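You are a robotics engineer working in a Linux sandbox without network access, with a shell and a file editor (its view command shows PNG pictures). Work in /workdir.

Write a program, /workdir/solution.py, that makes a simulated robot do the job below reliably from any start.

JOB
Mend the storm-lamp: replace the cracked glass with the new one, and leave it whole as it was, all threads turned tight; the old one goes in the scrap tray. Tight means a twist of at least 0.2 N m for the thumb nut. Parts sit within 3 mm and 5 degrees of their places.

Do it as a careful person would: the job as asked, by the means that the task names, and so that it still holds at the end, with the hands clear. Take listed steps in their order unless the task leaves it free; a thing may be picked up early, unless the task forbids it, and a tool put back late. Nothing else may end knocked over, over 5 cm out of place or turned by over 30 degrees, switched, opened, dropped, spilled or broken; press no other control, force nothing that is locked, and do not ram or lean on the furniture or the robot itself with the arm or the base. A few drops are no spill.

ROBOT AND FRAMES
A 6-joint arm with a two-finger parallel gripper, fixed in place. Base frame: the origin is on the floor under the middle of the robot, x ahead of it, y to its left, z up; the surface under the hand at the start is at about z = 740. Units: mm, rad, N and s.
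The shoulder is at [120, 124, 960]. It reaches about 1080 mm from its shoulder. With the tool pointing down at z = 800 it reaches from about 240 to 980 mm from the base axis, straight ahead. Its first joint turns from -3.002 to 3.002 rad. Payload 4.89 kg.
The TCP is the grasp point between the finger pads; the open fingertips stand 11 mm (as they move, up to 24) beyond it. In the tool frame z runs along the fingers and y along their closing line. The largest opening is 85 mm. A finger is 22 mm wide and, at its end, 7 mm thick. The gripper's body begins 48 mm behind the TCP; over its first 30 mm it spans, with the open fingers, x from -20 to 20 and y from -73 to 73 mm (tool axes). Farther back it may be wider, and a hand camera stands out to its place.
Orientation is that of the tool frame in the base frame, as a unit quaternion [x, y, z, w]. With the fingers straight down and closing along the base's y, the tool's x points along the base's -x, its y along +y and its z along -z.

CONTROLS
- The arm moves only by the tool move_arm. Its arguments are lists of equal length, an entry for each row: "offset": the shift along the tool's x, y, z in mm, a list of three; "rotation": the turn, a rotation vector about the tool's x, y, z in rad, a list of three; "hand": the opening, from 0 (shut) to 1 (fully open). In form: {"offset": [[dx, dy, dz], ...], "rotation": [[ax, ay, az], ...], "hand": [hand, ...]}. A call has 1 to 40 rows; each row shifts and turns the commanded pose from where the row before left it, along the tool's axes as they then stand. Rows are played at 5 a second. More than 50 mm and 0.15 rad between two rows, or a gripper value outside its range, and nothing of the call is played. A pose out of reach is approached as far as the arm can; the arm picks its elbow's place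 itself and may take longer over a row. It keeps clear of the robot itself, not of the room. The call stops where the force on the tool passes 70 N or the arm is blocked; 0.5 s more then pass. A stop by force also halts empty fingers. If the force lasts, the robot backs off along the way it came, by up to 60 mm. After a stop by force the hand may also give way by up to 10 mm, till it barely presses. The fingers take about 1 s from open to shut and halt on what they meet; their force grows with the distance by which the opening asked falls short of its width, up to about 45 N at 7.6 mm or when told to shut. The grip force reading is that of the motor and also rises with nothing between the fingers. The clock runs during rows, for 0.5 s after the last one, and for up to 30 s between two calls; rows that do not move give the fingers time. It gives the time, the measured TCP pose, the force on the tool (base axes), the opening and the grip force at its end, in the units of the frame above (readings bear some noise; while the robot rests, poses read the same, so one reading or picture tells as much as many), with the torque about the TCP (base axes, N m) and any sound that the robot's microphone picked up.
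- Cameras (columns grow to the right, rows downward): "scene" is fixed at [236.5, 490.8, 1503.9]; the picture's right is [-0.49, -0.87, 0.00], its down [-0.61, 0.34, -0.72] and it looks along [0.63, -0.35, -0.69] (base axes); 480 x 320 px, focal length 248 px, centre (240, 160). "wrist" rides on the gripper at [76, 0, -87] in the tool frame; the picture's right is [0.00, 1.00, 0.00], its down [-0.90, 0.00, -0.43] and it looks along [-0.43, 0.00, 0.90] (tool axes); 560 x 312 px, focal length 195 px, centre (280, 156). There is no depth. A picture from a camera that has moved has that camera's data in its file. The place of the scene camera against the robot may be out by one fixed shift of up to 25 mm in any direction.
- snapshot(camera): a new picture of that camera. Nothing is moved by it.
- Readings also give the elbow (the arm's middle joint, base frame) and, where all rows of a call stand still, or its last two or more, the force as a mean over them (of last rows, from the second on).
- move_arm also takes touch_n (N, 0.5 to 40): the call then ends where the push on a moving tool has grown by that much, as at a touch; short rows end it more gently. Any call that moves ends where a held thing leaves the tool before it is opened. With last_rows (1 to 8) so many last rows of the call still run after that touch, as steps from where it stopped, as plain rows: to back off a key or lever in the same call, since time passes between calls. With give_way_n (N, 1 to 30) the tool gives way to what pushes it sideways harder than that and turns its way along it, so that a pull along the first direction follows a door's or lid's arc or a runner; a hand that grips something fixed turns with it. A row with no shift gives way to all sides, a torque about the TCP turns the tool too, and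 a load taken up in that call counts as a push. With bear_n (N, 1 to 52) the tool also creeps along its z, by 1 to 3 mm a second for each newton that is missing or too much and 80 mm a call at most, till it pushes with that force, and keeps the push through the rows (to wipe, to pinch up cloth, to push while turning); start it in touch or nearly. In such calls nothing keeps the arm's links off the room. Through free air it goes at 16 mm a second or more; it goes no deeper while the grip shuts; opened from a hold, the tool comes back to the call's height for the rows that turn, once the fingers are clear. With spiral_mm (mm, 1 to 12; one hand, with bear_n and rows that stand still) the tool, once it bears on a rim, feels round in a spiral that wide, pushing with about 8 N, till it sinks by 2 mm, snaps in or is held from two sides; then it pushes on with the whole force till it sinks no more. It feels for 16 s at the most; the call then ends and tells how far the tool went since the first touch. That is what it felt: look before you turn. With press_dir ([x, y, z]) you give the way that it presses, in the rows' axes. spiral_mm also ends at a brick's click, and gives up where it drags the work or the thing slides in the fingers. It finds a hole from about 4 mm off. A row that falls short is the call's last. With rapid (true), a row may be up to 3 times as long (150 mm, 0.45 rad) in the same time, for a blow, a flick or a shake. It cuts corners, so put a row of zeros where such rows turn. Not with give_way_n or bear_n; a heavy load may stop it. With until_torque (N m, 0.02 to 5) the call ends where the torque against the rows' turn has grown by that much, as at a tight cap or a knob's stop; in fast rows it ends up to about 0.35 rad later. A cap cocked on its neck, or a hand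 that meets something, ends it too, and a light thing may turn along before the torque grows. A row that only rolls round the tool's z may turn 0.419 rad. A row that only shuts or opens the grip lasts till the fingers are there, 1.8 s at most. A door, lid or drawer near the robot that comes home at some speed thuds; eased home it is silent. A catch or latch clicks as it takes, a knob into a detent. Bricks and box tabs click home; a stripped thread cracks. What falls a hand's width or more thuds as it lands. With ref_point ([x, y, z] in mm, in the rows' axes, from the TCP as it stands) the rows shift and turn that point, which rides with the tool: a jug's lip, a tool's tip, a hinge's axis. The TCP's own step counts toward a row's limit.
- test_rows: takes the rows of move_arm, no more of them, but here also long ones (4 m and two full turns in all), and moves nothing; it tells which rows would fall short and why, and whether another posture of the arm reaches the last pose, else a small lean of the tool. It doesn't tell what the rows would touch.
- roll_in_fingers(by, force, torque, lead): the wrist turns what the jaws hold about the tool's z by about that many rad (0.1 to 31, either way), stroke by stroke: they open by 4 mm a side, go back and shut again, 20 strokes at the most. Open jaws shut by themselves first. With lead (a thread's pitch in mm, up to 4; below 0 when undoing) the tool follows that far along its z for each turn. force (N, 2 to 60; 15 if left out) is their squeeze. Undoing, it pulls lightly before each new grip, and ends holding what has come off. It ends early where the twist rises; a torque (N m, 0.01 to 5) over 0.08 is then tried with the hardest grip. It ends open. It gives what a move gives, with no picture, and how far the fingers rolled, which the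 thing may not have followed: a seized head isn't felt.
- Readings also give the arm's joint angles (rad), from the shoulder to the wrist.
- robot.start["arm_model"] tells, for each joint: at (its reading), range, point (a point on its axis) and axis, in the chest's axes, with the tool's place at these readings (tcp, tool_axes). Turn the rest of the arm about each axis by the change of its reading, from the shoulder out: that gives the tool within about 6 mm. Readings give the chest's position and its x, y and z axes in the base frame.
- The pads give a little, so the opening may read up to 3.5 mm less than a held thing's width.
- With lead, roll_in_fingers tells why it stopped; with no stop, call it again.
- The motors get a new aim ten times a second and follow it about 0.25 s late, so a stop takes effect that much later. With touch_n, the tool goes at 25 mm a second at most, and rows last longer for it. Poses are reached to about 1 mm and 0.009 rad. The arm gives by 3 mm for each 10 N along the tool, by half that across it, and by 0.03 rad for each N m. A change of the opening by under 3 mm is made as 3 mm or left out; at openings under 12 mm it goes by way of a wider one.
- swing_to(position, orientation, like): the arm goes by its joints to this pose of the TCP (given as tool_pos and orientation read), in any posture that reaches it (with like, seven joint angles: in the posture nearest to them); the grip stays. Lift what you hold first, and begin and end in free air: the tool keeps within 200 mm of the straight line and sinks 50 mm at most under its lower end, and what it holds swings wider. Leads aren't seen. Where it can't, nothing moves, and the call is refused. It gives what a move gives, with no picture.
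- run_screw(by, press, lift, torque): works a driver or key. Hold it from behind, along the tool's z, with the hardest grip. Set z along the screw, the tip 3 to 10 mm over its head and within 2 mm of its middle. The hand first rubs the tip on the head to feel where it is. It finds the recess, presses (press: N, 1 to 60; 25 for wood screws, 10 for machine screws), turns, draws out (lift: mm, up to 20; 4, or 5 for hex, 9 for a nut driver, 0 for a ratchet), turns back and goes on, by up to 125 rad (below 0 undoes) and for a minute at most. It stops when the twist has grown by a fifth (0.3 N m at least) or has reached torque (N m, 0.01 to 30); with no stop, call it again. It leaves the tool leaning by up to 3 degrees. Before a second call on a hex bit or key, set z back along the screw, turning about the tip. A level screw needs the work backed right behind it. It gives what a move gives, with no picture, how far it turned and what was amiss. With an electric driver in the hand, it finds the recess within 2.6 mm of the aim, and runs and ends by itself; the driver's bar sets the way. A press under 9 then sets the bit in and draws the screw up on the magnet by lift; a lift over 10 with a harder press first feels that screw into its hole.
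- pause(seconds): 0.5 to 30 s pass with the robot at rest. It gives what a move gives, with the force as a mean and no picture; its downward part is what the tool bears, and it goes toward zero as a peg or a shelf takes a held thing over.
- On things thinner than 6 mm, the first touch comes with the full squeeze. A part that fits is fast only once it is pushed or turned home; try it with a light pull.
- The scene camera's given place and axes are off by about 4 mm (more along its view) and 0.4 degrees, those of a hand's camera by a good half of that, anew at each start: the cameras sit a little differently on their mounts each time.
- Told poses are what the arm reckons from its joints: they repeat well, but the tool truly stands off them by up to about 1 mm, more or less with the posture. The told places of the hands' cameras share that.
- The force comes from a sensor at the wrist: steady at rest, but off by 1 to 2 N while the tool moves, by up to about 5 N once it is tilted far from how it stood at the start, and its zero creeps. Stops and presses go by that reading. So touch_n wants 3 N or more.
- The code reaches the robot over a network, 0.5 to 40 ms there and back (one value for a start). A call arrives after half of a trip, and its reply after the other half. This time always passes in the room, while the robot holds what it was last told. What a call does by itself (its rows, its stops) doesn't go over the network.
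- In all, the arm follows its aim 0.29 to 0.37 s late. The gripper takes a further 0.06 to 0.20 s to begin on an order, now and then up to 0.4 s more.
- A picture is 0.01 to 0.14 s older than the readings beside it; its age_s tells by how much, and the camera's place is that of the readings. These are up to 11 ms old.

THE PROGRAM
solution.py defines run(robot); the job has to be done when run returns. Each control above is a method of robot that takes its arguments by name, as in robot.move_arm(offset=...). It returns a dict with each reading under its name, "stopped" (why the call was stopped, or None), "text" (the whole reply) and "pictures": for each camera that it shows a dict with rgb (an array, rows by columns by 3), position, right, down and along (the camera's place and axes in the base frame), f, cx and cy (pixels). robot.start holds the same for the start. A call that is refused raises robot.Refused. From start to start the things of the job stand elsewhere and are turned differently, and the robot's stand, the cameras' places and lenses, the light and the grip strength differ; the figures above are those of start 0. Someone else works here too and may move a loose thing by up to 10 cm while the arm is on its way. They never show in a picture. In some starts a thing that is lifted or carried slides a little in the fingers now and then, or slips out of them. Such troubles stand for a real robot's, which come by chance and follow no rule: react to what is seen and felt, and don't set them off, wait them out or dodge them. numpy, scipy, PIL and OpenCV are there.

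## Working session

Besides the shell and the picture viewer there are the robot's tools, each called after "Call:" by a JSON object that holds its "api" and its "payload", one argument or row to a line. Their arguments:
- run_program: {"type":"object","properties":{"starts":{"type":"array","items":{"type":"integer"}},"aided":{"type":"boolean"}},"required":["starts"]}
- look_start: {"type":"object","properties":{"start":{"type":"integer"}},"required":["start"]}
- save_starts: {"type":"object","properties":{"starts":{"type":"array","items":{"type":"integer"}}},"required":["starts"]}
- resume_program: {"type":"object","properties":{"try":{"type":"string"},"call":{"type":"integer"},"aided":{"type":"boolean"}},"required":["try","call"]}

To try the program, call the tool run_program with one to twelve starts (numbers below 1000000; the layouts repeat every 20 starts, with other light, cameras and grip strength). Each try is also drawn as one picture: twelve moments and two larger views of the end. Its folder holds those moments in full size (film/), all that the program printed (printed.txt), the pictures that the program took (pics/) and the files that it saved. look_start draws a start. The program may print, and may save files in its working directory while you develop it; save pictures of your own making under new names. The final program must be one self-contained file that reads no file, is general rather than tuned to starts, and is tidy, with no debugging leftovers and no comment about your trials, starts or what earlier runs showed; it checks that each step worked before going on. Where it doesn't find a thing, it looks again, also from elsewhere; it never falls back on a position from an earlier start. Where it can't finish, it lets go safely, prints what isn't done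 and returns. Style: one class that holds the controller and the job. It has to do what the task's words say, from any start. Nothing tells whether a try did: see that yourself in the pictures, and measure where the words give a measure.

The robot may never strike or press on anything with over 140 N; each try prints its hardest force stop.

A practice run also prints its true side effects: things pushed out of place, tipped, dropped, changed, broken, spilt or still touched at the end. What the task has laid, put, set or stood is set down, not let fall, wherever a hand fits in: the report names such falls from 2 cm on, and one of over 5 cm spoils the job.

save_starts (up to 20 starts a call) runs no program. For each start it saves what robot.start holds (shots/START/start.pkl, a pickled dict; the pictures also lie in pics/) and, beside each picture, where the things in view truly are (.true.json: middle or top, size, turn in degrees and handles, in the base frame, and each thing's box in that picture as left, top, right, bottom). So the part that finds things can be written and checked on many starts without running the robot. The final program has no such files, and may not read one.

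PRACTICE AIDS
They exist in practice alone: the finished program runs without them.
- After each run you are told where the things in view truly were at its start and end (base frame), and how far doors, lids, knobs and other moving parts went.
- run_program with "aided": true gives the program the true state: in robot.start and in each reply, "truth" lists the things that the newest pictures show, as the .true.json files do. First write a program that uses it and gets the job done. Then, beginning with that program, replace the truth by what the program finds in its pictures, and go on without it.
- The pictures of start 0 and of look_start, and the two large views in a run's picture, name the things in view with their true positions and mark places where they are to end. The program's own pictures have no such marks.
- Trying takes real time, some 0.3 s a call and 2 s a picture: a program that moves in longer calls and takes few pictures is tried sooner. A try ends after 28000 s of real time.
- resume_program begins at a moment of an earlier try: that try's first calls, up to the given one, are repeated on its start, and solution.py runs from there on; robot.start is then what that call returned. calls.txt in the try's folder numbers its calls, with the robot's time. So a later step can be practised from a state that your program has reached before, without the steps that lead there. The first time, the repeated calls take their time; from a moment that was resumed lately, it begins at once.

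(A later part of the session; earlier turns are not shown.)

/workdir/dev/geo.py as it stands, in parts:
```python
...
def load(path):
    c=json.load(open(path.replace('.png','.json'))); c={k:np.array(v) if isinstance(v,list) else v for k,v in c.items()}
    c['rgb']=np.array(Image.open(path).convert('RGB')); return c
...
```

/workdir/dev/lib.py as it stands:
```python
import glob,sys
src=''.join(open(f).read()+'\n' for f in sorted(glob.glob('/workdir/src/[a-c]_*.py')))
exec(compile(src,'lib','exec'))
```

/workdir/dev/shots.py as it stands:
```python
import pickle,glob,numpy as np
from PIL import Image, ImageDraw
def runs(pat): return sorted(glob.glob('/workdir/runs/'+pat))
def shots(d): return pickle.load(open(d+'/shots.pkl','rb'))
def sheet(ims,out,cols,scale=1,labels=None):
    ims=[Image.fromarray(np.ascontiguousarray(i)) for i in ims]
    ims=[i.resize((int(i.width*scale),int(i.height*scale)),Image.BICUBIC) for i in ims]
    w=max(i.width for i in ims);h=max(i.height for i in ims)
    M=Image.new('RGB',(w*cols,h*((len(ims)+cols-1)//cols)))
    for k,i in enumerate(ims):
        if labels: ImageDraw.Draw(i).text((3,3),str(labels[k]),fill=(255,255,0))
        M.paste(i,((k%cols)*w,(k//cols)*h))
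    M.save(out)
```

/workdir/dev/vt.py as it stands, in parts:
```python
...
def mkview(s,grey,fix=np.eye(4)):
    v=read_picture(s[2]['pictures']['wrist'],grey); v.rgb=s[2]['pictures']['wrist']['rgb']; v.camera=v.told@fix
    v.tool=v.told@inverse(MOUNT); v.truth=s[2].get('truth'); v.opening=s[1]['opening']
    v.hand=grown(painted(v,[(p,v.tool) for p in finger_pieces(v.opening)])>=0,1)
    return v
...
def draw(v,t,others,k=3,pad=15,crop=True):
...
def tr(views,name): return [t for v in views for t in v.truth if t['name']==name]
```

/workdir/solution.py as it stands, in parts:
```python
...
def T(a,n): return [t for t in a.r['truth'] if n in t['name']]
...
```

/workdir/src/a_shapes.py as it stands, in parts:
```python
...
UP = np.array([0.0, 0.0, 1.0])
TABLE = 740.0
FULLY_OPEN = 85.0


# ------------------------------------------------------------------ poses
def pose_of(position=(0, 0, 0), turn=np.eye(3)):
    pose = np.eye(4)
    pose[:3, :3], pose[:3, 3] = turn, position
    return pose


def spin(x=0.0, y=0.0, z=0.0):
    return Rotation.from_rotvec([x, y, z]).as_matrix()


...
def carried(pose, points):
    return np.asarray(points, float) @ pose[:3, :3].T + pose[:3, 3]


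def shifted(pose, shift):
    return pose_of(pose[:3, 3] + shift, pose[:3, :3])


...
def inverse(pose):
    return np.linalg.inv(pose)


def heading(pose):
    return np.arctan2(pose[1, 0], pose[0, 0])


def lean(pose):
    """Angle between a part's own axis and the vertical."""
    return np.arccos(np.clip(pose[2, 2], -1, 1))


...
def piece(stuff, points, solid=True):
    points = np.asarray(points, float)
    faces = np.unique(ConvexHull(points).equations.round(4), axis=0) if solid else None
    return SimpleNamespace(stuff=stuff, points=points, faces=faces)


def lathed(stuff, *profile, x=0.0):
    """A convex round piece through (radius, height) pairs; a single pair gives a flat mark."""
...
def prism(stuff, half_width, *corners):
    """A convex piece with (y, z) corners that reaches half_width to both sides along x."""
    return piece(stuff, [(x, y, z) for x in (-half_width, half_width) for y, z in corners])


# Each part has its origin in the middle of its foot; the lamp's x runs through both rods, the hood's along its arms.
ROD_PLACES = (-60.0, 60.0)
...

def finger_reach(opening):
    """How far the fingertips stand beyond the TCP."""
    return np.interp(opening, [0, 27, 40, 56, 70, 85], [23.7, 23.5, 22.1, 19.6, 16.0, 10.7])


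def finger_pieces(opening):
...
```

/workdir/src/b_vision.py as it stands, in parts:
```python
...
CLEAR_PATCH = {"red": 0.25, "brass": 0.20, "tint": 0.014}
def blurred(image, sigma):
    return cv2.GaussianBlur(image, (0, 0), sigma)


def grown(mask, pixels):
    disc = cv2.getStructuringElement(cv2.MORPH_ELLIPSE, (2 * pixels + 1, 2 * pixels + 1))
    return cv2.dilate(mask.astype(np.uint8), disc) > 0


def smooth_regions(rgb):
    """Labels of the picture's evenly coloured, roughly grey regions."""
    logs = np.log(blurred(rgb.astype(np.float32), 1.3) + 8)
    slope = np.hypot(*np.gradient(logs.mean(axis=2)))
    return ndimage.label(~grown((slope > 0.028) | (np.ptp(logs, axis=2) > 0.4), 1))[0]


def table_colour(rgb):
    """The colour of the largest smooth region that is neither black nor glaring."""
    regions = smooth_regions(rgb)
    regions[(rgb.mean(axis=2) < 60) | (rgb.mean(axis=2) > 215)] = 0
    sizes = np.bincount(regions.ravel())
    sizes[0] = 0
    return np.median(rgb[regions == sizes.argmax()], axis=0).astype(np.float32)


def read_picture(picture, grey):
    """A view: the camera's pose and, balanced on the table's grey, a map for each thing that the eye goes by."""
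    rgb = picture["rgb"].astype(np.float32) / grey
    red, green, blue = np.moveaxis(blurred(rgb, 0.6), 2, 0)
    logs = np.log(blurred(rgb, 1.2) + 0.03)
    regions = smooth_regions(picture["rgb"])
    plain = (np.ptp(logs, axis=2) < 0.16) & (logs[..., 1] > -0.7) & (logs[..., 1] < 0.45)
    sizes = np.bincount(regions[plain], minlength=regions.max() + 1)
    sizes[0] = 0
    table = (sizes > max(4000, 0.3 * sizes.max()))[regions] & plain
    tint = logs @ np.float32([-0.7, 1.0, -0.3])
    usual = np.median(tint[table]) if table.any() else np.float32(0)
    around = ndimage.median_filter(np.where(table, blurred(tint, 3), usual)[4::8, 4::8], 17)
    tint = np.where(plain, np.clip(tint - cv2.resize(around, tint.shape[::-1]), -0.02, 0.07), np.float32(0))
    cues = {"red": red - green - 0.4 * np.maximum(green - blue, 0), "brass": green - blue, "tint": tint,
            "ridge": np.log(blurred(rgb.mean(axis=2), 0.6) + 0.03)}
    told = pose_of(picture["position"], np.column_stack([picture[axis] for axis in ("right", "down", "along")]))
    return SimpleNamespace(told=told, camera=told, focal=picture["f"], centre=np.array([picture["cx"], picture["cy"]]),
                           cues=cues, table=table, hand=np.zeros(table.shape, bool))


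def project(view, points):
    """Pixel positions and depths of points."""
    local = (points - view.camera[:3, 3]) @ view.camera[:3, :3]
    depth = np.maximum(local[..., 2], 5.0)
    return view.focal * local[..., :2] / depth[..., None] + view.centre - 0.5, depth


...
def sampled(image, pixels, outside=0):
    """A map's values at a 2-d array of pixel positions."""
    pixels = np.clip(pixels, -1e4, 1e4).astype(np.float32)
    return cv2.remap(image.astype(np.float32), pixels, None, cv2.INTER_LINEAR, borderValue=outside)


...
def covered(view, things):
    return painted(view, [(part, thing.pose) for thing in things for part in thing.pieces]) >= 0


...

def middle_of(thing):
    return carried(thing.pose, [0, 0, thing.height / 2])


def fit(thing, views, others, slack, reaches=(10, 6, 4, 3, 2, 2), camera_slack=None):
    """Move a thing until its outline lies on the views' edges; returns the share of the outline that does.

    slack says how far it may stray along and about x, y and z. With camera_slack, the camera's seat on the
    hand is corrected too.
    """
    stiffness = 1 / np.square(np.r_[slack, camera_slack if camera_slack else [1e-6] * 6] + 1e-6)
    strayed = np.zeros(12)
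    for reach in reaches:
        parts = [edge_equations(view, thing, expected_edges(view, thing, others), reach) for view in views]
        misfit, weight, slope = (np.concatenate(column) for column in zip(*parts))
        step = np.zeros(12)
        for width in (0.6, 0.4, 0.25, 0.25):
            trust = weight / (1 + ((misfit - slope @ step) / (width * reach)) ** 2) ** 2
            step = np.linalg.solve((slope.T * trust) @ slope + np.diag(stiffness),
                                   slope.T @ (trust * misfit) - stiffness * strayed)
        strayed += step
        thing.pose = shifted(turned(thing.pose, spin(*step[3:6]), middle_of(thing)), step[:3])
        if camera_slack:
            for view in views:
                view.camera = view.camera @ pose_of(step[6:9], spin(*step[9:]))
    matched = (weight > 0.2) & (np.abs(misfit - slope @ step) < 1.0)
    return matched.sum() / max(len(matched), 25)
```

```bash
cd /workdir; python3 - <<'E'
s=open('src/a_shapes.py').read()
a=s.index('# Each part has its origin'); b=s.index('def finger_reach')
s=s[:a]+'''def distance_outside(pieces, points):
    return np.min([(points @ part.faces[:, :3].T + part.faces[:, 3]).max(axis=-1)
                   for part in pieces if part.faces is not None], axis=0)


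def skin_of(pieces, spacing):
    """Points spread over the surface of some pieces."""
    found = []
    for part in pieces:
        if part.faces is not None:
            low, high = part.points.min(axis=0), part.points.max(axis=0)
            axes = [np.linspace(a, b, int((b - a) / spacing) + 2) for a, b in zip(low, high)]
            grid = np.stack(np.meshgrid(*axes), axis=-1).reshape(-1, 3)
            depth = distance_outside([part], grid)
            found += [grid[(depth < 0.1) & (depth > -0.6 * spacing)], part.points[::1 + len(part.points) // 24]]
    return np.vstack(found)


def make_thing(name, pieces, **traits):
    """A thing on the table, with its surface points and a grid of distances from it."""
    corners = np.vstack([part.points for part in pieces])
    low, high = corners.min(axis=0) - ROOMY, corners.max(axis=0) + ROOMY
    grid = np.stack(np.meshgrid(*[np.arange(a, b + GRID, GRID) for a, b in zip(low, high)], indexing="ij"), axis=-1)
    return SimpleNamespace(name=name, pieces=pieces, height=corners[:, 2].max(), skin=skin_of(pieces, 10),
                           radius=np.hypot(corners[:, 0], corners[:, 1]).max(), corner=low,
                           field=np.array([distance_outside(pieces, slab) for slab in grid]),
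                           pose=None, seat=None, fallen=False, **traits)


def distance_to(thing, points):
    cells = (carried(inverse(thing.pose), points) - thing.corner) / GRID
    return ndimage.map_coordinates(thing.field, cells.T, order=1, cval=ROOMY)


def middle_of(thing):
    return carried(thing.pose, [0, 0, thing.height / 2])


# Each part has its origin in the middle of its foot; the lamp's x runs through both rods, the hood's along its arms.
ROD_PLACES = (-60.0, 60.0)
GLASS_SEAT, HOOD_SEAT, NUT_SEAT, THREAD_START, ROD_TOP, BURNER_TOP = 40.0, 133.0, 144.0, 150.0, 156.0, 69.0
BASE = [lathed("red", (76.6, 0), (76, 26), (68, 40)), lathed("brass", (32.8, 40), (32.8, 48)),
        lathed("vague", (30, 48.1)), lathed("vague", (22, 40), (6, BURNER_TOP))]
for place in ROD_PLACES:
    BASE += [lathed("steel", (5.2, 40), (5.2, 44), x=place), lathed("vague", (3, 44), (3, 137), x=place),
             lathed("steel", (7, 137), (7, 141), x=place), lathed("steel", (3, 144), (3, ROD_TOP), x=place)]
HOOD = [lathed("red", (24, 0), (24, 7)), lathed("red", (35.9, 7.5), (35.9, 11), (19, 17)),
        prism("red", 70.9, (-11.2, 8), (11.2, 8), (11.2, 11), (-11.2, 11)), lathed("red", (19, 17), (19, 42.5)),
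        lathed("red", (22, 42.5), (22, 45), (3, 51))] + [lathed("hole", (4, 11.01), x=place) for place in ROD_PLACES]
NUT = [lathed("brass", (7, 0), (7, 7)), lathed("brass", (13.1, 7), (13.1, 18)),
       lathed("hole", (2.9, 18.01)), lathed("hole", (2.9, -0.01))]
GLASS = [lathed("glass", (28, 0), (28, 100)), lathed("rim", (26.5, 100.01)), lathed("rim", (26.5, -0.01))]
TRAY = [prism("vague", 65, (-75, 0), (75, 0), (75, 30), (-75, 30))]
WRIST = [lathed("hand", (42, -66), (42, -150)), lathed("hand", (60, -150), (60, -300)),
         lathed("hand", (35, -70), (35, -125), x=72)]


'''+s[b:]
s=s.replace("FULLY_OPEN = 85.0\n","FULLY_OPEN = 85.0\nROOMY, GRID = 32.0, 4.0\n")
open('src/a_shapes.py','w').write(s)
s=open('src/b_vision.py').read()
a=s.index('def middle_of'); b=s.index('def fit(')
s=s[:a]+s[b:]
s+='''

# ------------------------------------------------------------------ maps of the table

CELL = 5.0
MAP_X, MAP_Y = np.meshgrid(np.arange(0, 1250, CELL), np.arange(-900, 1200, CELL), indexing="ij")


def plan_view(views, value_of, height, hidden_by=()):
    """The mean over the views of a picture map, laid on a level plane; 0 where no view reaches."""
    total, count = np.zeros(MAP_X.shape), np.zeros(MAP_X.shape)
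    for view in views:
        pixels = project(view, np.dstack([MAP_X, MAP_Y, np.full(MAP_X.shape, height)]))[0]
        seen = sampled(~grown(view.hand | covered(view, hidden_by), 4), pixels)
        total += seen * sampled(value_of(view), pixels)
        count += seen
    return total / np.maximum(count, 1)


def bareness(view):
    return np.where(view.table, 1.0, -1.0)


def matched_by(plan, shape):
    """The mean of a plan view under a shape, given as a test of x and y, for each place of the shape."""
    steps = np.arange(-160, 161, CELL)
    inside = shape(*np.meshgrid(steps, steps, indexing="ij"))
    return cv2.filter2D(plan, -1, inside / inside.sum(), borderType=cv2.BORDER_CONSTANT)


def best_place(score):
    best = np.unravel_index(score.argmax(), score.shape)
    return score[best], np.array([MAP_X[best], MAP_Y[best], 0.0])


def spot_lamp(views, table):
    """A rough pose of the base, a wide red disc with bare table around it, or None."""
    red = plan_view(views, lambda view: view.cues["red"] > CLEAR_PATCH["red"], table + 30)
    bare = plan_view(views, lambda view: view.table, table)
    score, place = best_place(matched_by(red, lambda x, y: np.hypot(x, y) < 75)
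                              * np.sqrt(matched_by(bare, lambda x, y: abs(np.hypot(x, y) - 115) < 20).clip(0)))
    return pose_of(place + table * UP) if score > 0.35 else None


def spot_tray(views, table, hidden_by):
    """The pose of the tray, an oblong that isn't table with bare table around it, or None."""
    bare, found = plan_view(views, bareness, table + 15, hidden_by), []
    for yaw in np.arange(0, np.pi, 0.1):
        def beyond(x, y):
            return np.maximum(abs(x * np.cos(yaw) + y * np.sin(yaw)) - 65, abs(y * np.cos(yaw) - x * np.sin(yaw)) - 75)
        score = (matched_by(bare, lambda x, y: abs(beyond(x, y) - 24) < 14)
                 - matched_by(bare, lambda x, y: abs(beyond(x, y) + 15) < 25))
        found.append((*best_place(score), yaw))
    score, place, yaw = max(found, key=lambda entry: entry[0])
    return pose_of(place + table * UP, spin(z=yaw)) if score > 1.0 else None


def room_map(views, table, things):
    """For each cell, how far inside the open table top it lies; below 0 beyond its edge or under a strange thing."""
    bare = plan_view(views, bareness, table, things) > 0.1
    for thing in things:
        bare |= np.hypot(MAP_X - thing.pose[0, 3], MAP_Y - thing.pose[1, 3]) < thing.radius + 45
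    bare |= ~ndimage.binary_opening(~bare, iterations=2)
    return CELL * (ndimage.distance_transform_edt(bare) - ndimage.distance_transform_edt(~bare))


def room_at(room, points):
    cells = (np.atleast_2d(points)[:, :2] - (MAP_X[0, 0], MAP_Y[0, 0])) / CELL
    return ndimage.map_coordinates(room, cells.T, order=1, mode="nearest")
'''
open('src/b_vision.py','w').write(s)
E
cat > /tmp/b.py <<'E'
import sys; sys.path.insert(0,'dev')
from vt import *
t=time.time(); base=make_thing('b',BASE); hood=make_thing('h',HOOD); tray=make_thing('t',TRAY); gl=make_thing('g',GLASS); print(time.time()-t,len(base.skin),len(hood.skin),len(gl.skin),len(skin_of(finger_pieces(40),10)),len(skin_of(WRIST,25)))
for s in range(20):
    st=pickle.load(open(f'shots/{s}/start.pkl','rb')); out=[]
    for cam in ('scene','wrist'):
        p=st['pictures'][cam]; v=read_picture(p,table_colour(p['rgb'])); L=spot_lamp([v],740); out.append(None if L is None else L[:2,3])
    print(s,out,end=' | ')
print()
ims=[]
for r in runs('010_*'):
    S=shots(r); grey=table_colour(S[0][2]['pictures']['wrist']['rgb'])
    V=[mkview(s,grey) for s in S]; c=tr(V,'storm-lamp base')[0]['centre']; T=tr(V,'scrap tray')[0]
    L=spot_lamp(V[1:4],740); base.pose=pose_of([c[0],c[1],740],spin(z=np.pi/2)); hood.pose=shifted(base.pose,[0,0,133])
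    gl.pose=pose_of(np.r_[tr(V,'new glass')[0]['centre'][:2],740]); t=time.time()
    out=[]
    for vs in (V[1:4],[V[9]]):
        P=spot_tray(vs,740,[base,hood]); out.append(None if P is None else np.r_[P[:2,3]-T['top'][:2],(np.degrees(heading(P))-T['yaw']+90)%180-90])
    print(r[-7:],L[:2,3]-c[:2],out,'%.1f'%(time.time()-t)); tray.pose=P
    room=room_map(V[1:9],740,[base,hood,tray,gl])
    im=np.dstack([np.clip(128+room*.7,0,255)*(room<0),np.clip(80+room*.7,0,255)*(room>0),0*room]).astype(np.uint8)
    F=tr(V,'leaflet')[0]; q=carried(pose_of(F['centre'],spin(z=np.radians(F['yaw']))),[[-210,-96,0],[210,-96,0],[210,96,0],[-210,96,0]])
    cv2.polylines(im,[np.c_[(q[:,1]+900)/5,q[:,0]/5].astype(np.int32)],True,(255,255,255))
    for th in (base,tray,gl): cv2.circle(im,(int((th.pose[1,3]+900)/5),int(th.pose[0,3]/5)),int(th.radius/5),(255,255,255))
    ims.append(im)
sheet(ims,'/tmp/m.png',4,1)
E
python3 /tmp/b.py
```

```text
0.27445459365844727 759 366 158 430 174
0 [array([655., 220.]), array([645., 195.])] | 1 [array([595., 360.]), array([595., 335.])] | 2 [array([590., 205.]), array([595., 210.])] | 3 [array([585., 270.]), array([590., 240.])] | 4 [array([645., 275.]), array([640., 265.])] | 5 [array([640., 365.]), array([645., 330.])] | 6 [array([640., 415.]), array([630., 405.])] | 7 [array([640., 265.]), array([640., 255.])] | 8 [array([600., 410.]), array([595., 395.])] | 9 [array([645., 270.]), array([640., 300.])] | 10 [array([650., 260.]), array([640., 240.])] | 11 [array([585., 310.]), array([585., 295.])] | 12 [array([610., 265.]), array([580., 270.])] | 13 [array([685., 265.]), array([680., 260.])] | 14 [array([640., 310.]), None] | 15 [array([645., 360.]), array([640., 335.])] | 16 [array([605., 315.]), array([595., 295.])] | 17 [array([595., 405.]), array([590.,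 410.])] | 18 [array([595., 205.]), array([600., 210.])] | 19 [array([595.,  25.]), array([580.,   5.])] | 
_start1 [0. 0.] [array([-7.  , -7.  , 84.92]), array([3.  , 8.  , 2.32])] 0.6
start11 [0. 5.] [array([-1.  ,  9.  , -0.25]), array([ 4.  ,  4.  , -0.25])] 0.6
start13 [0. 0.] [array([ 9.  ,  1.  , -0.33]), array([ 9.  ,  6.  , -0.33])] 0.6
start14 [5. 0.] [array([ 8.  , -4.  , -0.95]), array([ 8.  ,  1.  , -0.95])] 0.6
start15 [0. 0.] [array([ 6.  ,  0.  , -0.68]), array([ 6.  ,  5.  , -6.41])] 0.6
start17 [0. 0.] [array([6.  , 7.  , 4.03]), array([11. , 12. , -1.7])] 0.6
start19 [-5.  5.] [array([ -9.  ,  16.  , -87.03]), array([  6.  ,  11.  , -87.03])] 0.6
_start3 [0. 0.] [array([0.  , 0.  , 0.32]), array([0.  , 5.  , 0.32])] 0.6
_start4 [5. 0.] [array([ 19.  ,  11.  , -86.62]), array([ 9.  ,  1.  , -0.68])] 0.6
_start5 [5. 0.] [array([ 33.  ,  -8.  , -86.84]), array([3.  , 2.  , 1.48])] 0.6
_start7 [0. 0.] [array([-11.,   8., -84.]), array([ 4.  , 13.  ,  1.94])] 0.6
_start9 [5. 0.] [array([ 6.  ,  5.  , -5.43]), array([ 6.  ,  0.  , -5.43])] 0.6
```

View /tmp/m.png

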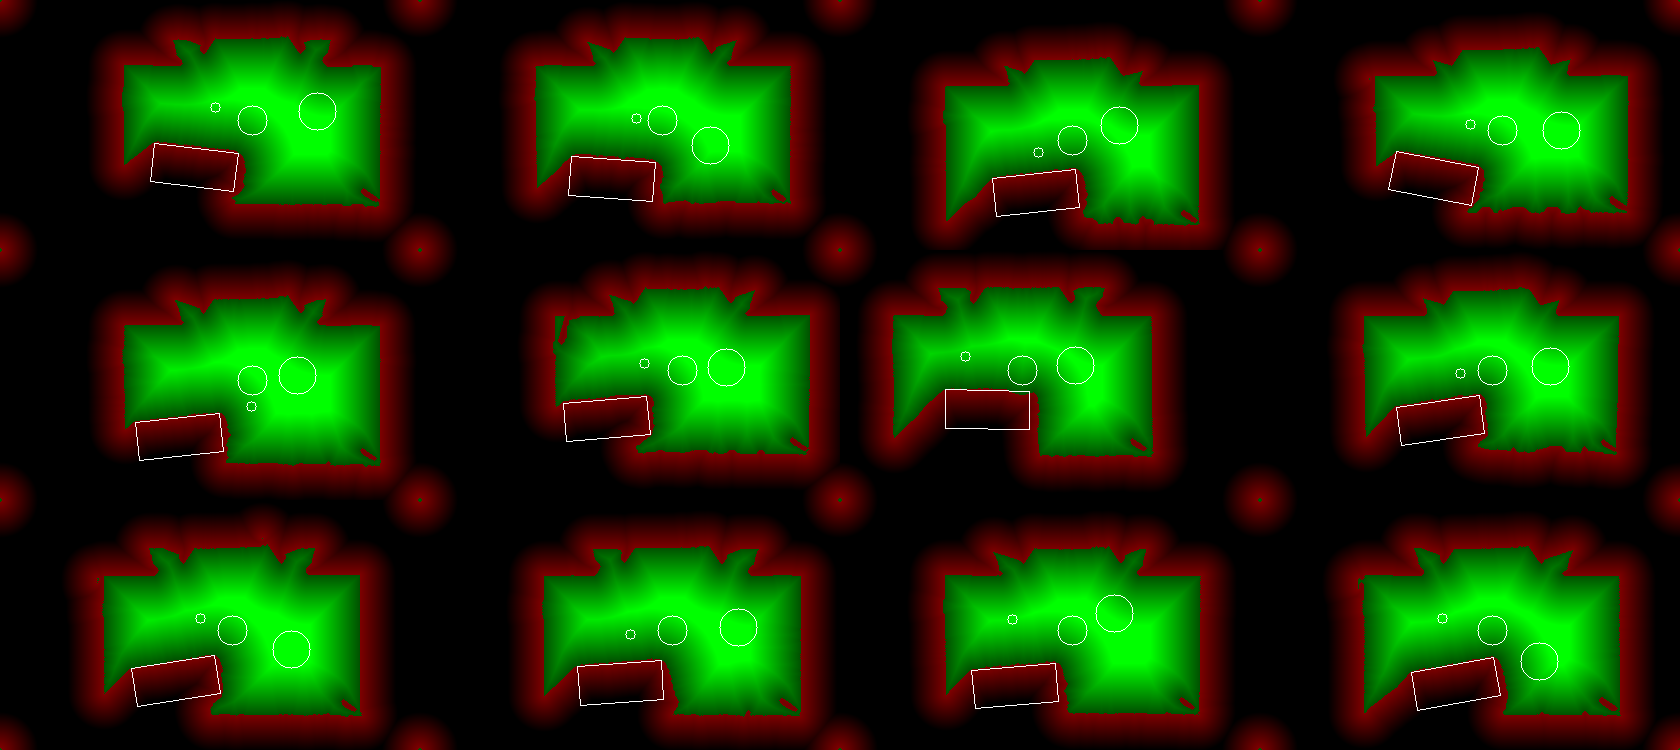

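```bash
cd /workdir; sed -i 's/binary_opening(~bare, iterations=2)/binary_opening(~bare, iterations=2, border_value=1)/' src/b_vision.py; cat > /tmp/b.py <<'E'
import sys; sys.path.insert(0,'dev')
from vt import *
base=make_thing('b',BASE); hood=make_thing('h',HOOD); gl=make_thing('g',GLASS)
def rr(a,b,r,z): return [(sx*(a-r)+sx*r*np.cos(t),sy*(b-r)+sy*r*np.sin(t),z) for sx in(-1,1) for sy in(-1,1) for t in np.linspace(0,np.pi/2,4)]
tray=make_thing('t',TRAY+[piece('rim',rr(63.5,73.5,8,30.1),False)])
import lib
old=lib.cue_between
lib.cue_between=lambda i,o: ('ridge',1) if i=='rim' and o=='vague' else old(i,o)
ims=[]
for r in runs('010_*'):
    S=shots(r); grey=table_colour(S[0][2]['pictures']['wrist']['rgb'])
    V=[mkview(s,grey) for s in S]; c=tr(V,'storm-lamp base')[0]['centre']; T=tr(V,'scrap tray')[0]
    base.pose=pose_of([c[0],c[1],740],spin(z=np.pi/2)); hood.pose=shifted(base.pose,[0,0,133])
    out=[]
    for vs in (V[1:4],[V[9]]):
        P=spot_tray(vs,740,[base,hood]); best=[]
        for a in (0,np.pi/2):
            tray.pose=P@pose_of(turn=spin(z=a)); q=fit(tray,vs,[base,hood],[20,20,0,0,0,.3]); best.append((q,tray.pose))
        q,P=max(best,key=lambda e:e[0]); tray.pose=P
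        out.append(np.r_[q,min(b[0] for b in best),P[:2,3]-T['top'][:2],(np.degrees(heading(P))-T['yaw']+90)%180-90])
    print(r[-7:],out); ims.append(draw(V[9],tray,[base,hood]))
sheet(ims,'/tmp/m.png',4,1)
E
python3 /tmp/b.py
```

```text
_start1 [array([ 0.86,  0.54, -1.71, -0.66, -0.42]), array([ 0.92,  0.65, -1.13, -0.22, -0.59])]
start11 [array([ 0.87,  0.59, -4.12,  1.19, -0.14]), array([ 0.78,  0.58, -1.6 ,  1.27, -0.02])]
start13 [array([ 0.59,  0.42,  4.03, -2.7 ,  0.69]), array([ 0.59,  0.48,  3.68, 11.83, 89.93])]
start14 [array([ 0.51,  0.46,  0.32, -5.35,  0.69]), array([  0.54,   0.48,  14.46,  -6.8 , -89.89])]
start15 [array([ 0.83,  0.52, -2.06, -0.19,  0.54]), array([ 0.88,  0.38, -1.67,  0.5 ,  0.39])]
start17 [array([ 0.89,  0.49, -1.54, -0.96,  0.2 ]), array([ 0.61,  0.48,  5.46,  8.97, 89.6 ])]
start19 [array([ 0.58,  0.48, -6.35,  5.23,  0.85]), array([ 0.91,  0.66, -3.12,  1.05,  0.61])]
_start3 [array([ 0.47,  0.34, -4.66, -8.32,  0.92]), array([  0.57,   0.48,   0.03,  11.3 , -89.83])]
_start4 [array([ 0.83,  0.63,  0.2 , -2.11, -0.6 ]), array([ 0.91,  0.65,  1.86, -0.95, -0.46])]
_start5 [array([ 0.73,  0.57, 21.34, -6.67,  0.61]), array([ 0.86,  0.52,  1.06, -1.59,  0.41])]
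_start7 [array([ 0.78,  0.56, -0.03,  0.16,  0.27]), array([0.67, 0.61, 0.82, 2.69, 0.08])]
_start9 [array([ 0.85,  0.44,  0.91, -2.38, -0.2 ]), array([ 0.85,  0.63,  2.5 , -2.71, -0.29])]
```

View /tmp/m.png

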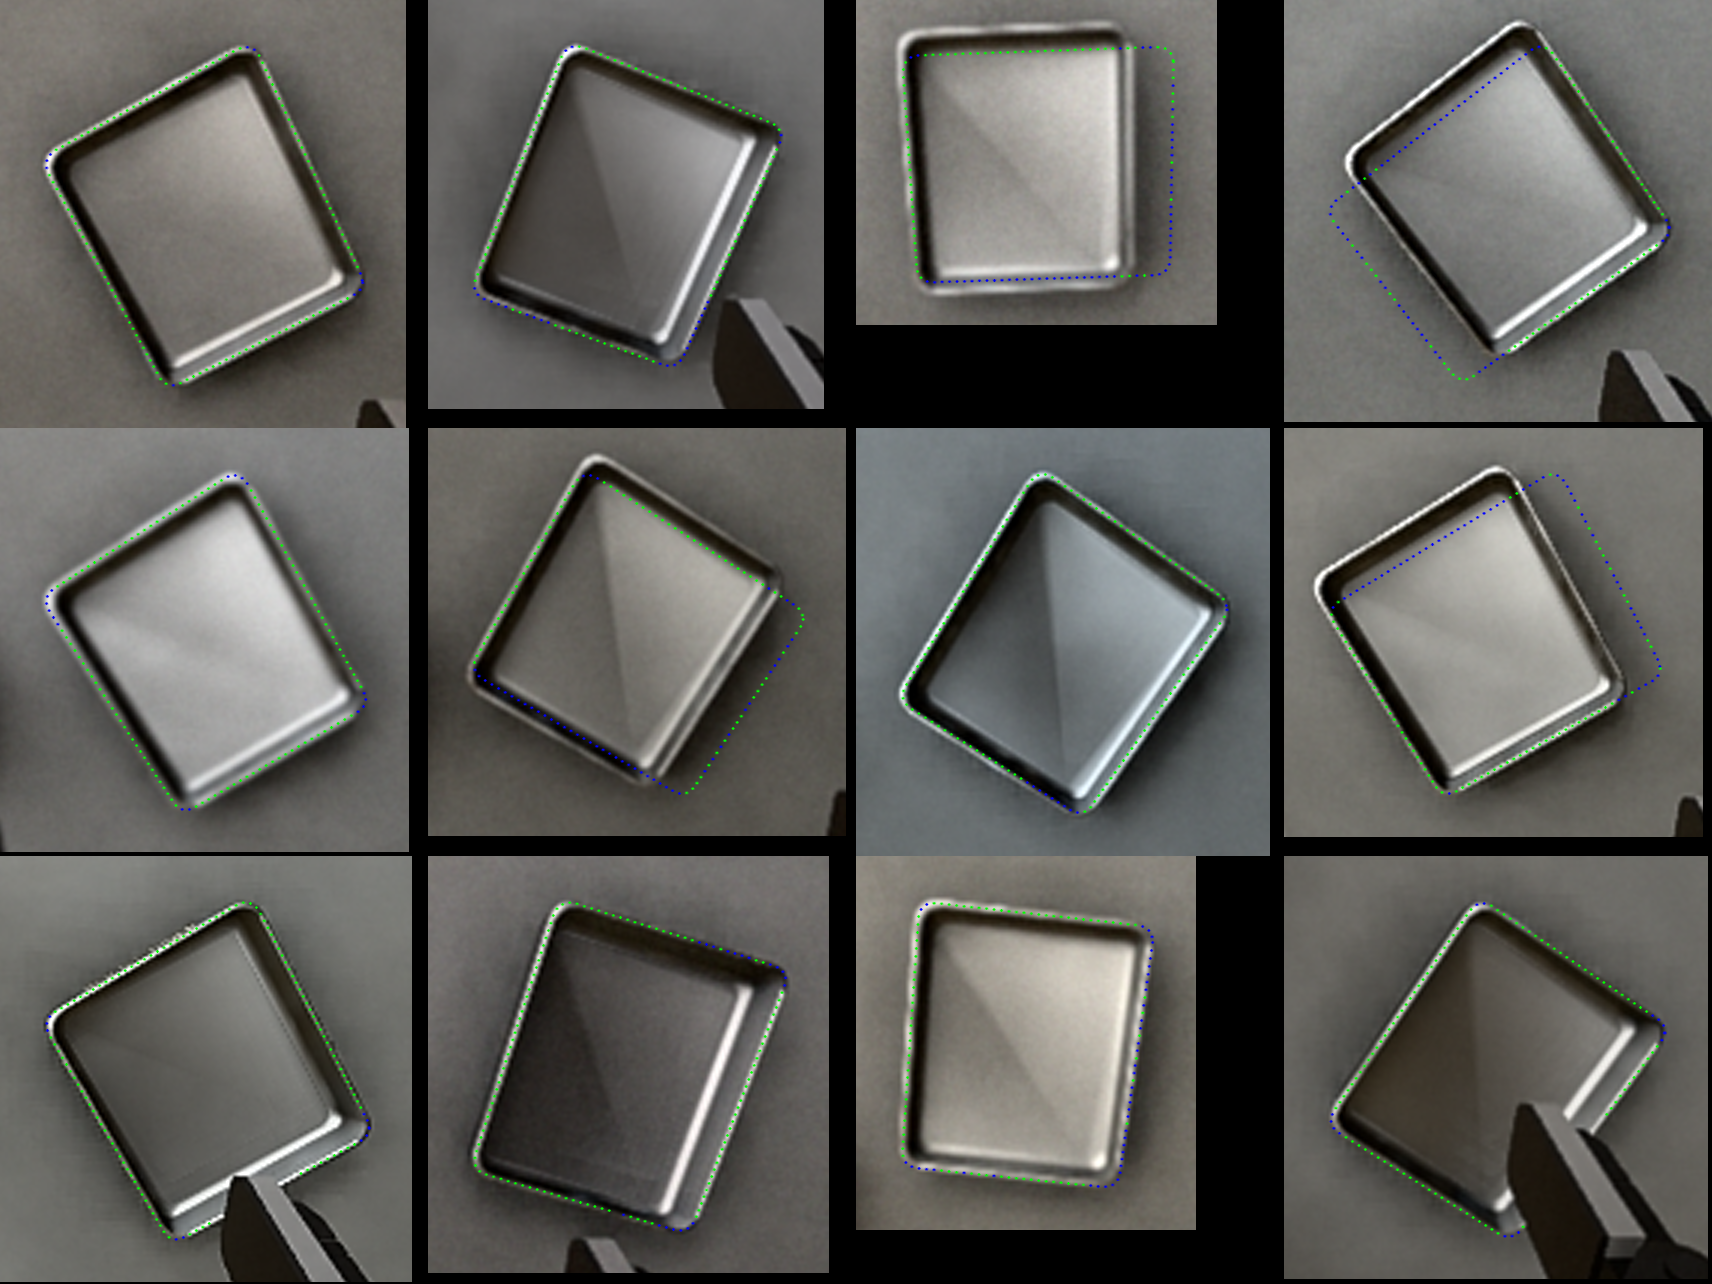

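```bash
cd /workdir; python3 - <<'E'
s=open('src/b_vision.py').read()
a=s.index('    logs = np.log(blurred(rgb.astype(np.float32), 1.3) + 8)'); b=s.index('def table_colour')
s=s[:a]+'''    logs = np.log(blurred(rgb.astype(np.float32), 1.1) + 8)
    light = logs.mean(axis=2)
    sharp = np.abs(light - blurred(light, 1.6)) > 0.016
    return ndimage.label(~grown(sharp | (np.ptp(logs, axis=2) > 0.4), 1))[0]


'''+s[b:]
s=s.replace('''        score = (matched_by(bare, lambda x, y: abs(beyond(x, y) - 24) < 14)
                 - matched_by(bare, lambda x, y: abs(beyond(x, y) + 15) < 25))''','''        score = (matched_by(bare, lambda x, y: abs(beyond(x, y) - 22) < 14)
                 - matched_by(bare, lambda x, y: abs(beyond(x, y) + 7) < 15))''')
open('src/b_vision.py','w').write(s)
E
cat > /tmp/b.py <<'E'
import sys; sys.path.insert(0,'dev')
from vt import *
base=make_thing('b',BASE); hood=make_thing('h',HOOD); gl=make_thing('g',GLASS)
ims=[]
for r in runs('010_*'):
    S=shots(r); grey=table_colour(S[0][2]['pictures']['wrist']['rgb'])
    V=[mkview(s,grey) for s in S]; c=tr(V,'storm-lamp base')[0]['centre']; T=tr(V,'scrap tray')[0]
    base.pose=pose_of([c[0],c[1],740],spin(z=np.pi/2)); hood.pose=shifted(base.pose,[0,0,133])
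    out=[]
    for vs in ([V[0]],V[1:4],[V[9]]):
        P=spot_tray(vs,740,[base,hood]); out.append(None if P is None else np.r_[P[:2,3]-T['top'][:2],(np.degrees(heading(P))-T['yaw']+90)%180-90].round())
    print(r[-7:],out)
    v=V[2 if len(ims)%2 else 9]; im=v.rgb.copy(); im[v.table]=im[v.table]*[0.6,0.6,1]; ims.append(im)
sheet(ims,'/tmp/m.png',3,1)
E
python3 /tmp/b.py
```

```text
_start1 [array([-2.,  8.,  2.]), array([-2.,  3., -3.]), array([ 3.,  3., -3.])]
start11 [array([ -6.,   9., -89.]), array([-1.,  4., -0.]), array([-1.,  4., -0.])]
start13 [array([4., 6., 5.]), array([4., 1., 5.]), array([ 4.,  1., -0.])]
start14 [array([ 3.,  1., -1.]), array([ 3.,  1., -1.]), array([ 3.,  1., -1.])]
start15 [array([-4., 10., -1.]), array([ 1.,  5., -1.]), array([ 1.,  0., -1.])]
start17 [array([-14.,  17.,  90.]), array([1., 7., 4.]), array([ 1.,  2., -2.])]
start19 [array([-4., -4.,  1.]), array([-4.,  6.,  1.]), array([1., 1., 1.])]
_start3 [array([ 0., -5.,  0.]), array([ 0., -5.,  0.]), array([0., 0., 0.])]
_start4 [array([-1.,  6., -1.]), array([ 4.,  1., -1.]), array([ 4.,  1., -1.])]
_start5 [array([ -7.,  12., -87.]), array([ 3., 12.,  1.]), array([3., 7., 1.])]
_start7 [array([-1.,  3.,  2.]), array([-1.,  8.,  2.]), array([4., 3., 2.])]
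_start9 [array([  1.,  10., -88.]), array([11.,  5., -5.]), array([6., 0., 0.])]
```

View /tmp/m.png

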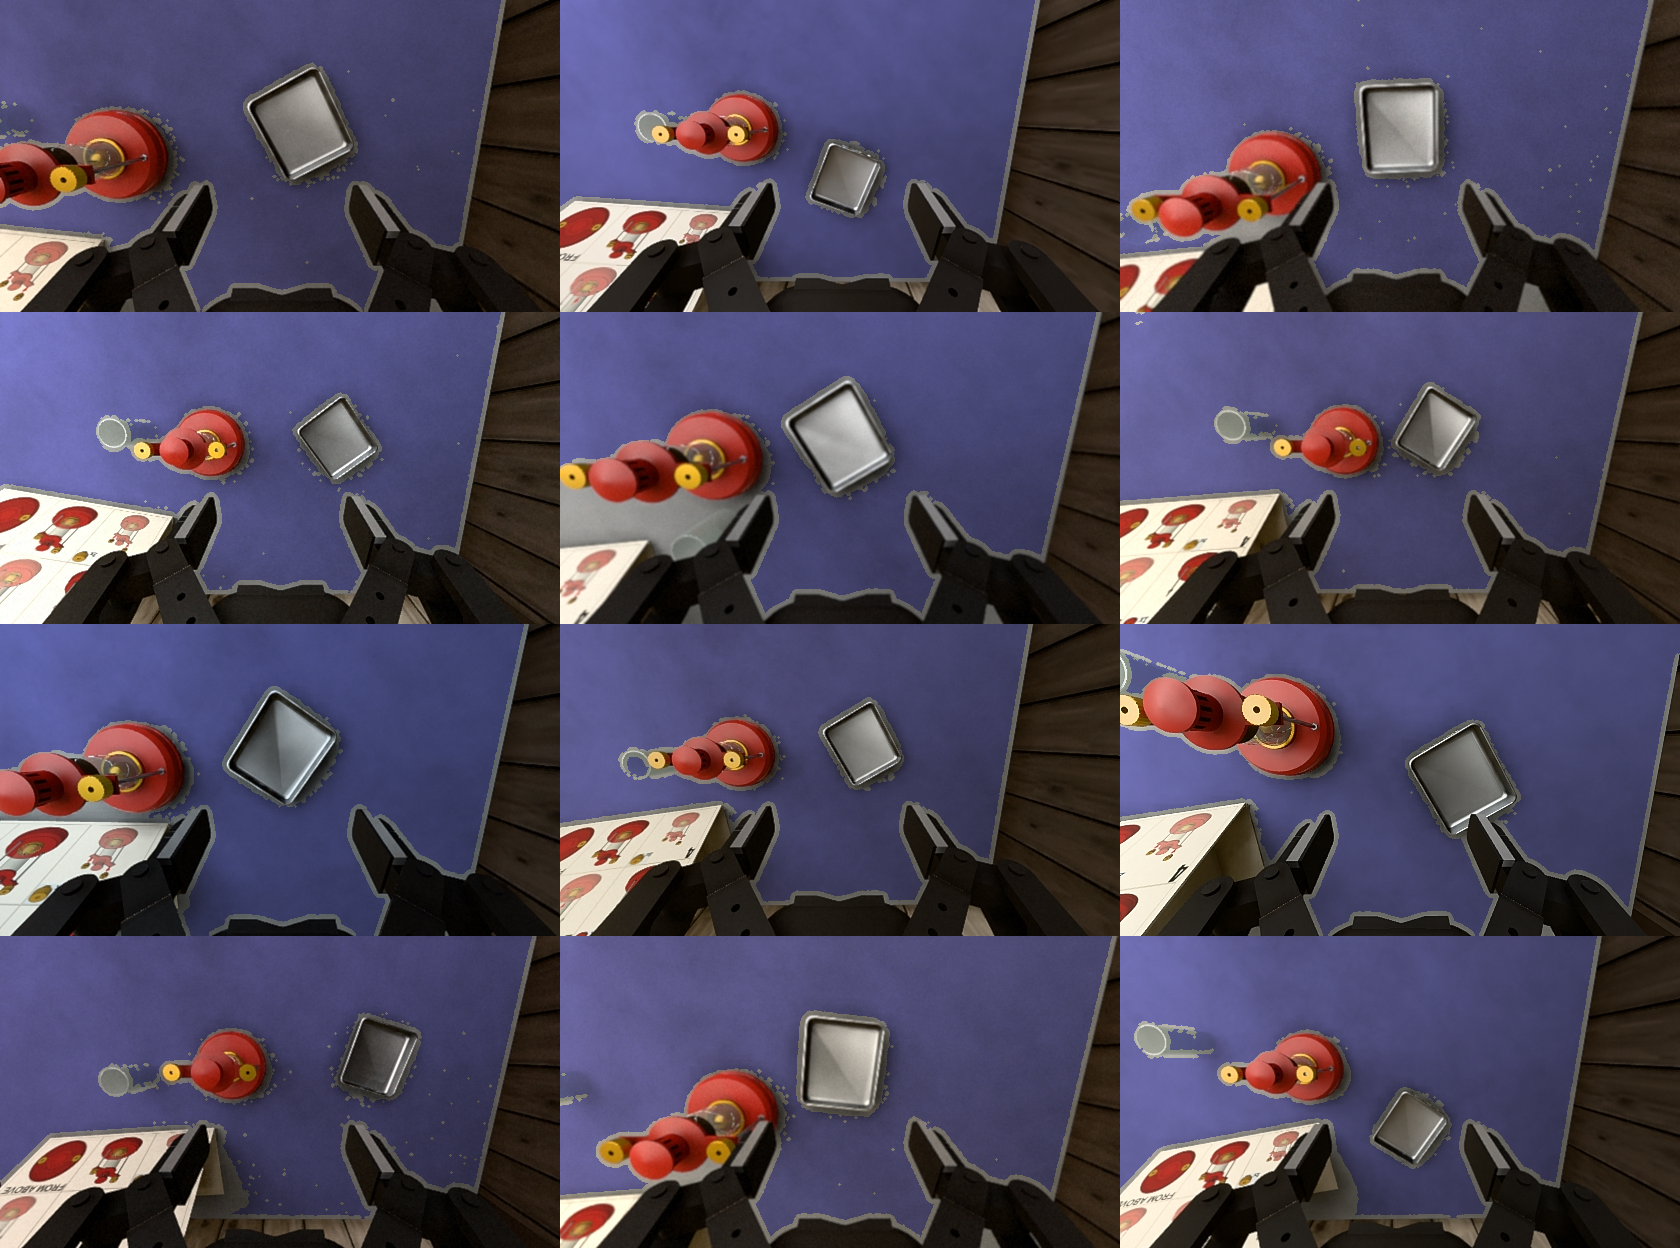

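```bash
cd /workdir; python3 - <<'E'
s=open('src/b_vision.py').read()
s=s.replace('''    sharp = np.abs(light - blurred(light, 1.6)) > 0.016
''','''    detail = np.abs(light - blurred(light, 1.6))
    sharp = detail > max(0.016, 5 * np.median(detail))
''').replace("(sizes > max(4000, 0.3 * sizes.max()))","(sizes > 5000)")
open('src/b_vision.py','w').write(s)
E
cat > /tmp/b.py <<'E'
import sys; sys.path.insert(0,'dev')
from vt import *
base=make_thing('b',BASE); hood=make_thing('h',HOOD); gl=make_thing('g',GLASS); nut=make_thing('n',NUT)
def compound(L):
    ps=[p for p in BASE]+[piece(p.stuff,p.points+[x,0,NUT_SEAT],p.faces is not None) for x in ROD_PLACES for p in NUT]
    return thing(ps,L,156)
def calib(V,c):
    T=compound(pose_of([c[0],c[1],740],spin(z=np.pi/2))); hood.pose=shifted(T.pose,[0,0,133]); gl.pose=shifted(T.pose,[0,0,40])
    q=fit(T,V,[hood,gl],[20,20,1,0,0,0.3],(10,6,4,3,2,2),[3,3,5,.006,.006,.006]); return inverse(V[0].told)@V[0].camera,q,T.pose
ims=[]
for r in runs('010_*'):
    S=shots(r); grey=table_colour(S[0][2]['pictures']['wrist']['rgb'])
    V=[mkview(s,grey) for s in S]; c=tr(V,'storm-lamp base')[0]['centre']
    fix,q,L=calib(V[3:9],c); base.pose=L; G=tr(V,'new glass')[0]['centre']; out=[]
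    for k in (10,11):
        v=V[k]; v.camera=v.told@fix
        for sl in ([20,20,0,0,0,0],[20,20,20,.3,.3,0]):
            gl.pose=pose_of([G[0]+4,G[1]-3,L[2,3]]); qq=fit(gl,[v],[base,hood],sl); out+=[qq,*(gl.pose[:3,3]-[G[0],G[1],L[2,3]])[:2+(sl[2]>0)]]+([np.degrees(lean(gl.pose))] if sl[2] else [])
    print(r[-7:],'%.2f'%q,np.array(out))
    if len(ims)<6: ims.append(draw(v,gl,[base,hood]))
S=pickle.load(open('runs/002_start0/shots.pkl','rb')); S=[('',{'opening':85.},s) for s in S if 'wrist' in s['pictures']]
grey=table_colour(S[0][2]['pictures']['wrist']['rgb']); V=[mkview(s,grey) for s in S]
fix,q,L=calib([V[k] for k in (0,1,2,4,5,7)],[650,210]); print('start0',q,fix[:3,3],L[:3,3])
S=shots('runs/006_start0'); V=[mkview(s,grey,fix) for s in S]; base.pose=L
for k,th,name,h in ((2,gl,'new glass',50),(3,gl,'new glass',50),(4,gl,'new glass',50),(5,gl,'new glass',50),(6,gl,'new glass',50),(7,hood,'storm-lamp hood',25.5),(9,hood,'storm-lamp hood',25.5),(10,hood,'storm-lamp hood',25.5),(12,hood,'storm-lamp hood',25.5),(13,nut,'thumb nut',9),(14,nut,'thumb nut',9),(15,nut,'thumb nut',9)):
    v=V[k]; t=min([t for t in v.truth if t['name']==name],key=lambda t:np.linalg.norm(np.array(t['centre'])-v.tool[:3,3]))
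    th.pose=pose_of(np.array(t['centre'])-[2,2,h+3],spin(z=np.radians(t['yaw']+3))); oth=[base]+([hood] if k==15 else [])
    q=fit(th,[v],oth,[20,20,20,.3,.3,.3*(th is hood)]); print(k,name,'q %.2f'%q,middle_of(th)-t['centre'],'lean %.1f'%np.degrees(lean(th.pose)),t['tilt'],'yaw %.1f'%(np.degrees(heading(th.pose))-t['yaw']),'in hand',(inverse(v.tool)@th.pose)[:3,3])
    ims.append(draw(v,th,oth))
for k in (5,6,10,12,15,20):
    v=V[k]; base.pose=L.copy(); gl.pose=pose_of(np.array([t for t in v.truth if t['name']=='new glass'][0]['centre'])-[0,0,50]); oth=[gl]
    if k>=10: t=[t for t in v.truth if 'hood' in t['name']][0]; hood.pose=pose_of(np.array(t['centre'])-[0,0,25.5],spin(z=np.radians(t['yaw']))); oth.append(hood)
    q=fit(base,[v],oth,[20,20,0,0,0,.3]); print('base',k,'%.2f'%q,base.pose[:2,3],np.degrees(heading(base.pose)).round(2)); ims.append(draw(v,base,oth))
sheet([cv2.resize(i,None,fx=min(1,330/max(i.shape)),fy=min(1,330/max(i.shape)),interpolation=cv2.INTER_AREA) for i in ims],'/tmp/m.png',6,1)
E
python3 /tmp/b.py
```

```text
_start1 0.91 [ 0.71  0.62 -0.19  0.69  2.26  0.06 -2.23  0.97  0.88  0.88  0.14  0.88  2.23  0.19 -1.34  0.61]
start11 0.93 [ 0.76 -0.51  0.09  0.74  1.1   0.41 -1.76  0.98  0.93 -0.65  0.37  0.95  0.67  0.42 -1.47  0.62]
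start13 0.90 [ 0.77 -0.29  0.94  0.72  1.79  1.44 -2.49  1.18  0.73  0.29  1.02  0.79  2.73  1.3  -1.43  1.2 ]
start14 0.93 [ 0.82 -0.57 -0.29  0.75  1.37 -0.09 -2.52  1.06  0.77  0.11 -0.33  0.79  2.   -0.29 -1.84  0.83]
start15 0.88 [ 0.78  0.2   0.58  0.87  2.53 -0.59 -2.52  1.14  0.74  0.62  0.42  0.82  3.42 -0.32 -1.78  1.11]
start17 0.92 [ 0.79 -0.06 -0.83  0.78  1.63 -0.5  -1.81  1.    0.87  0.54 -0.96  0.86  1.85 -0.6  -1.05  0.69]
start19 0.92 [ 0.71  1.35  1.17  0.69  2.91  1.66 -1.88  0.96  0.89  1.39  1.06  0.89  2.89  1.43 -1.38  0.75]
_start3 0.92 [ 0.76 -0.37 -0.27  0.71  1.31 -0.13 -2.21  0.95  0.88 -0.23  0.05  0.89  1.16  0.18 -1.44  0.63]
_start4 0.93 [ 0.84 -0.4   0.23  0.81  1.11  0.32 -2.35  0.85  0.91 -0.31  0.22  0.93  1.01  0.36 -1.41  0.59]
_start5 0.91 [ 0.71  0.57  0.13  0.71  2.14  0.32 -2.01  0.91  0.85  0.8   0.26  0.85  1.9   0.5  -1.08  0.52]
_start7 0.92 [ 0.78 -0.43  0.23  0.76  1.55  0.72 -1.9   1.17  0.83 -0.11  0.2   0.86  1.89  0.44 -1.52  0.95]
_start9 0.92 [ 0.82 -0.17 -0.48  0.8   1.62 -0.29 -1.9   1.02  0.96  0.21 -0.42  0.95  1.66 -0.34 -1.05  0.71]
start0 0.7712811693895099 [ 0.42 -1.82  1.98] [649.79 209.16 740.41]
2 new glass q 0.53 [-2.55 -0.84  1.83] lean 0.7 0 yaw 3.0 in hand [ 1.83 -1.1  83.66]
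3 new glass q 0.49 [-2.63 -1.44  1.99] lean 0.7 0 yaw 3.0 in hand [ 2.03 -0.49 83.73]
4 new glass q 0.70 [-1.94 -0.5   1.84] lean 0.9 0 yaw 3.0 in hand [ 1.28 -0.56 84.07]
5 new glass q 0.89 [ 0.24 -2.77  2.32] lean 0.3 0 yaw 3.0 in hand [ 1.83 -0.69 83.91]
6 new glass q 0.80 [-0.16  0.48 -1.73] lean 0.3 0 yaw 3.0 in hand [ -1.57  -0.47 181.75]
7 storm-lamp hood q 1.00 [ 0.16 -1.58  1.42] lean 0.3 0 yaw 0.1 in hand [  1.49   0.31 109.85]
9 storm-lamp hood q 1.00 [ 0.25 -1.62  0.17] lean 0.2 0 yaw 0.1 in hand [ 1.25 -0.68 42.75]
10 storm-lamp hood q 0.94 [ 0.95 -1.37  0.68] lean 0.6 1 yaw 0.1 in hand [ 1.07 -0.61 42.76]
12 storm-lamp hood q 0.95 [ 0.75 -0.41 -0.77] lean 0.3 0 yaw 0.0 in hand [  0.19  -0.27 127.47]
13 thumb nut q 0.91 [-0.01 -0.59 -0.64] lean 4.2 0 yaw 3.1 in hand [-0.26 -0.32 61.44]
14 thumb nut q 1.00 [-0.24 -1.15  0.36] lean 1.4 1 yaw 3.0 in hand [ 0.92 -0.16 28.14]
15 thumb nut q 0.94 [ 0.27 -1.01 -0.95] lean 2.3 1 yaw 3.0 in hand [ 0.28 -0.15 28.96]
base 5 0.79 [650.07 208.94] 90.52
base 6 0.96 [649.59 208.73] 90.64
base 10 0.97 [649.9  208.08] 87.74
base 12 0.98 [649.85 208.24] 90.09
base 15 0.84 [649.24 208.91] 89.84
base 20 0.91 [649.68 208.79] 89.99
```

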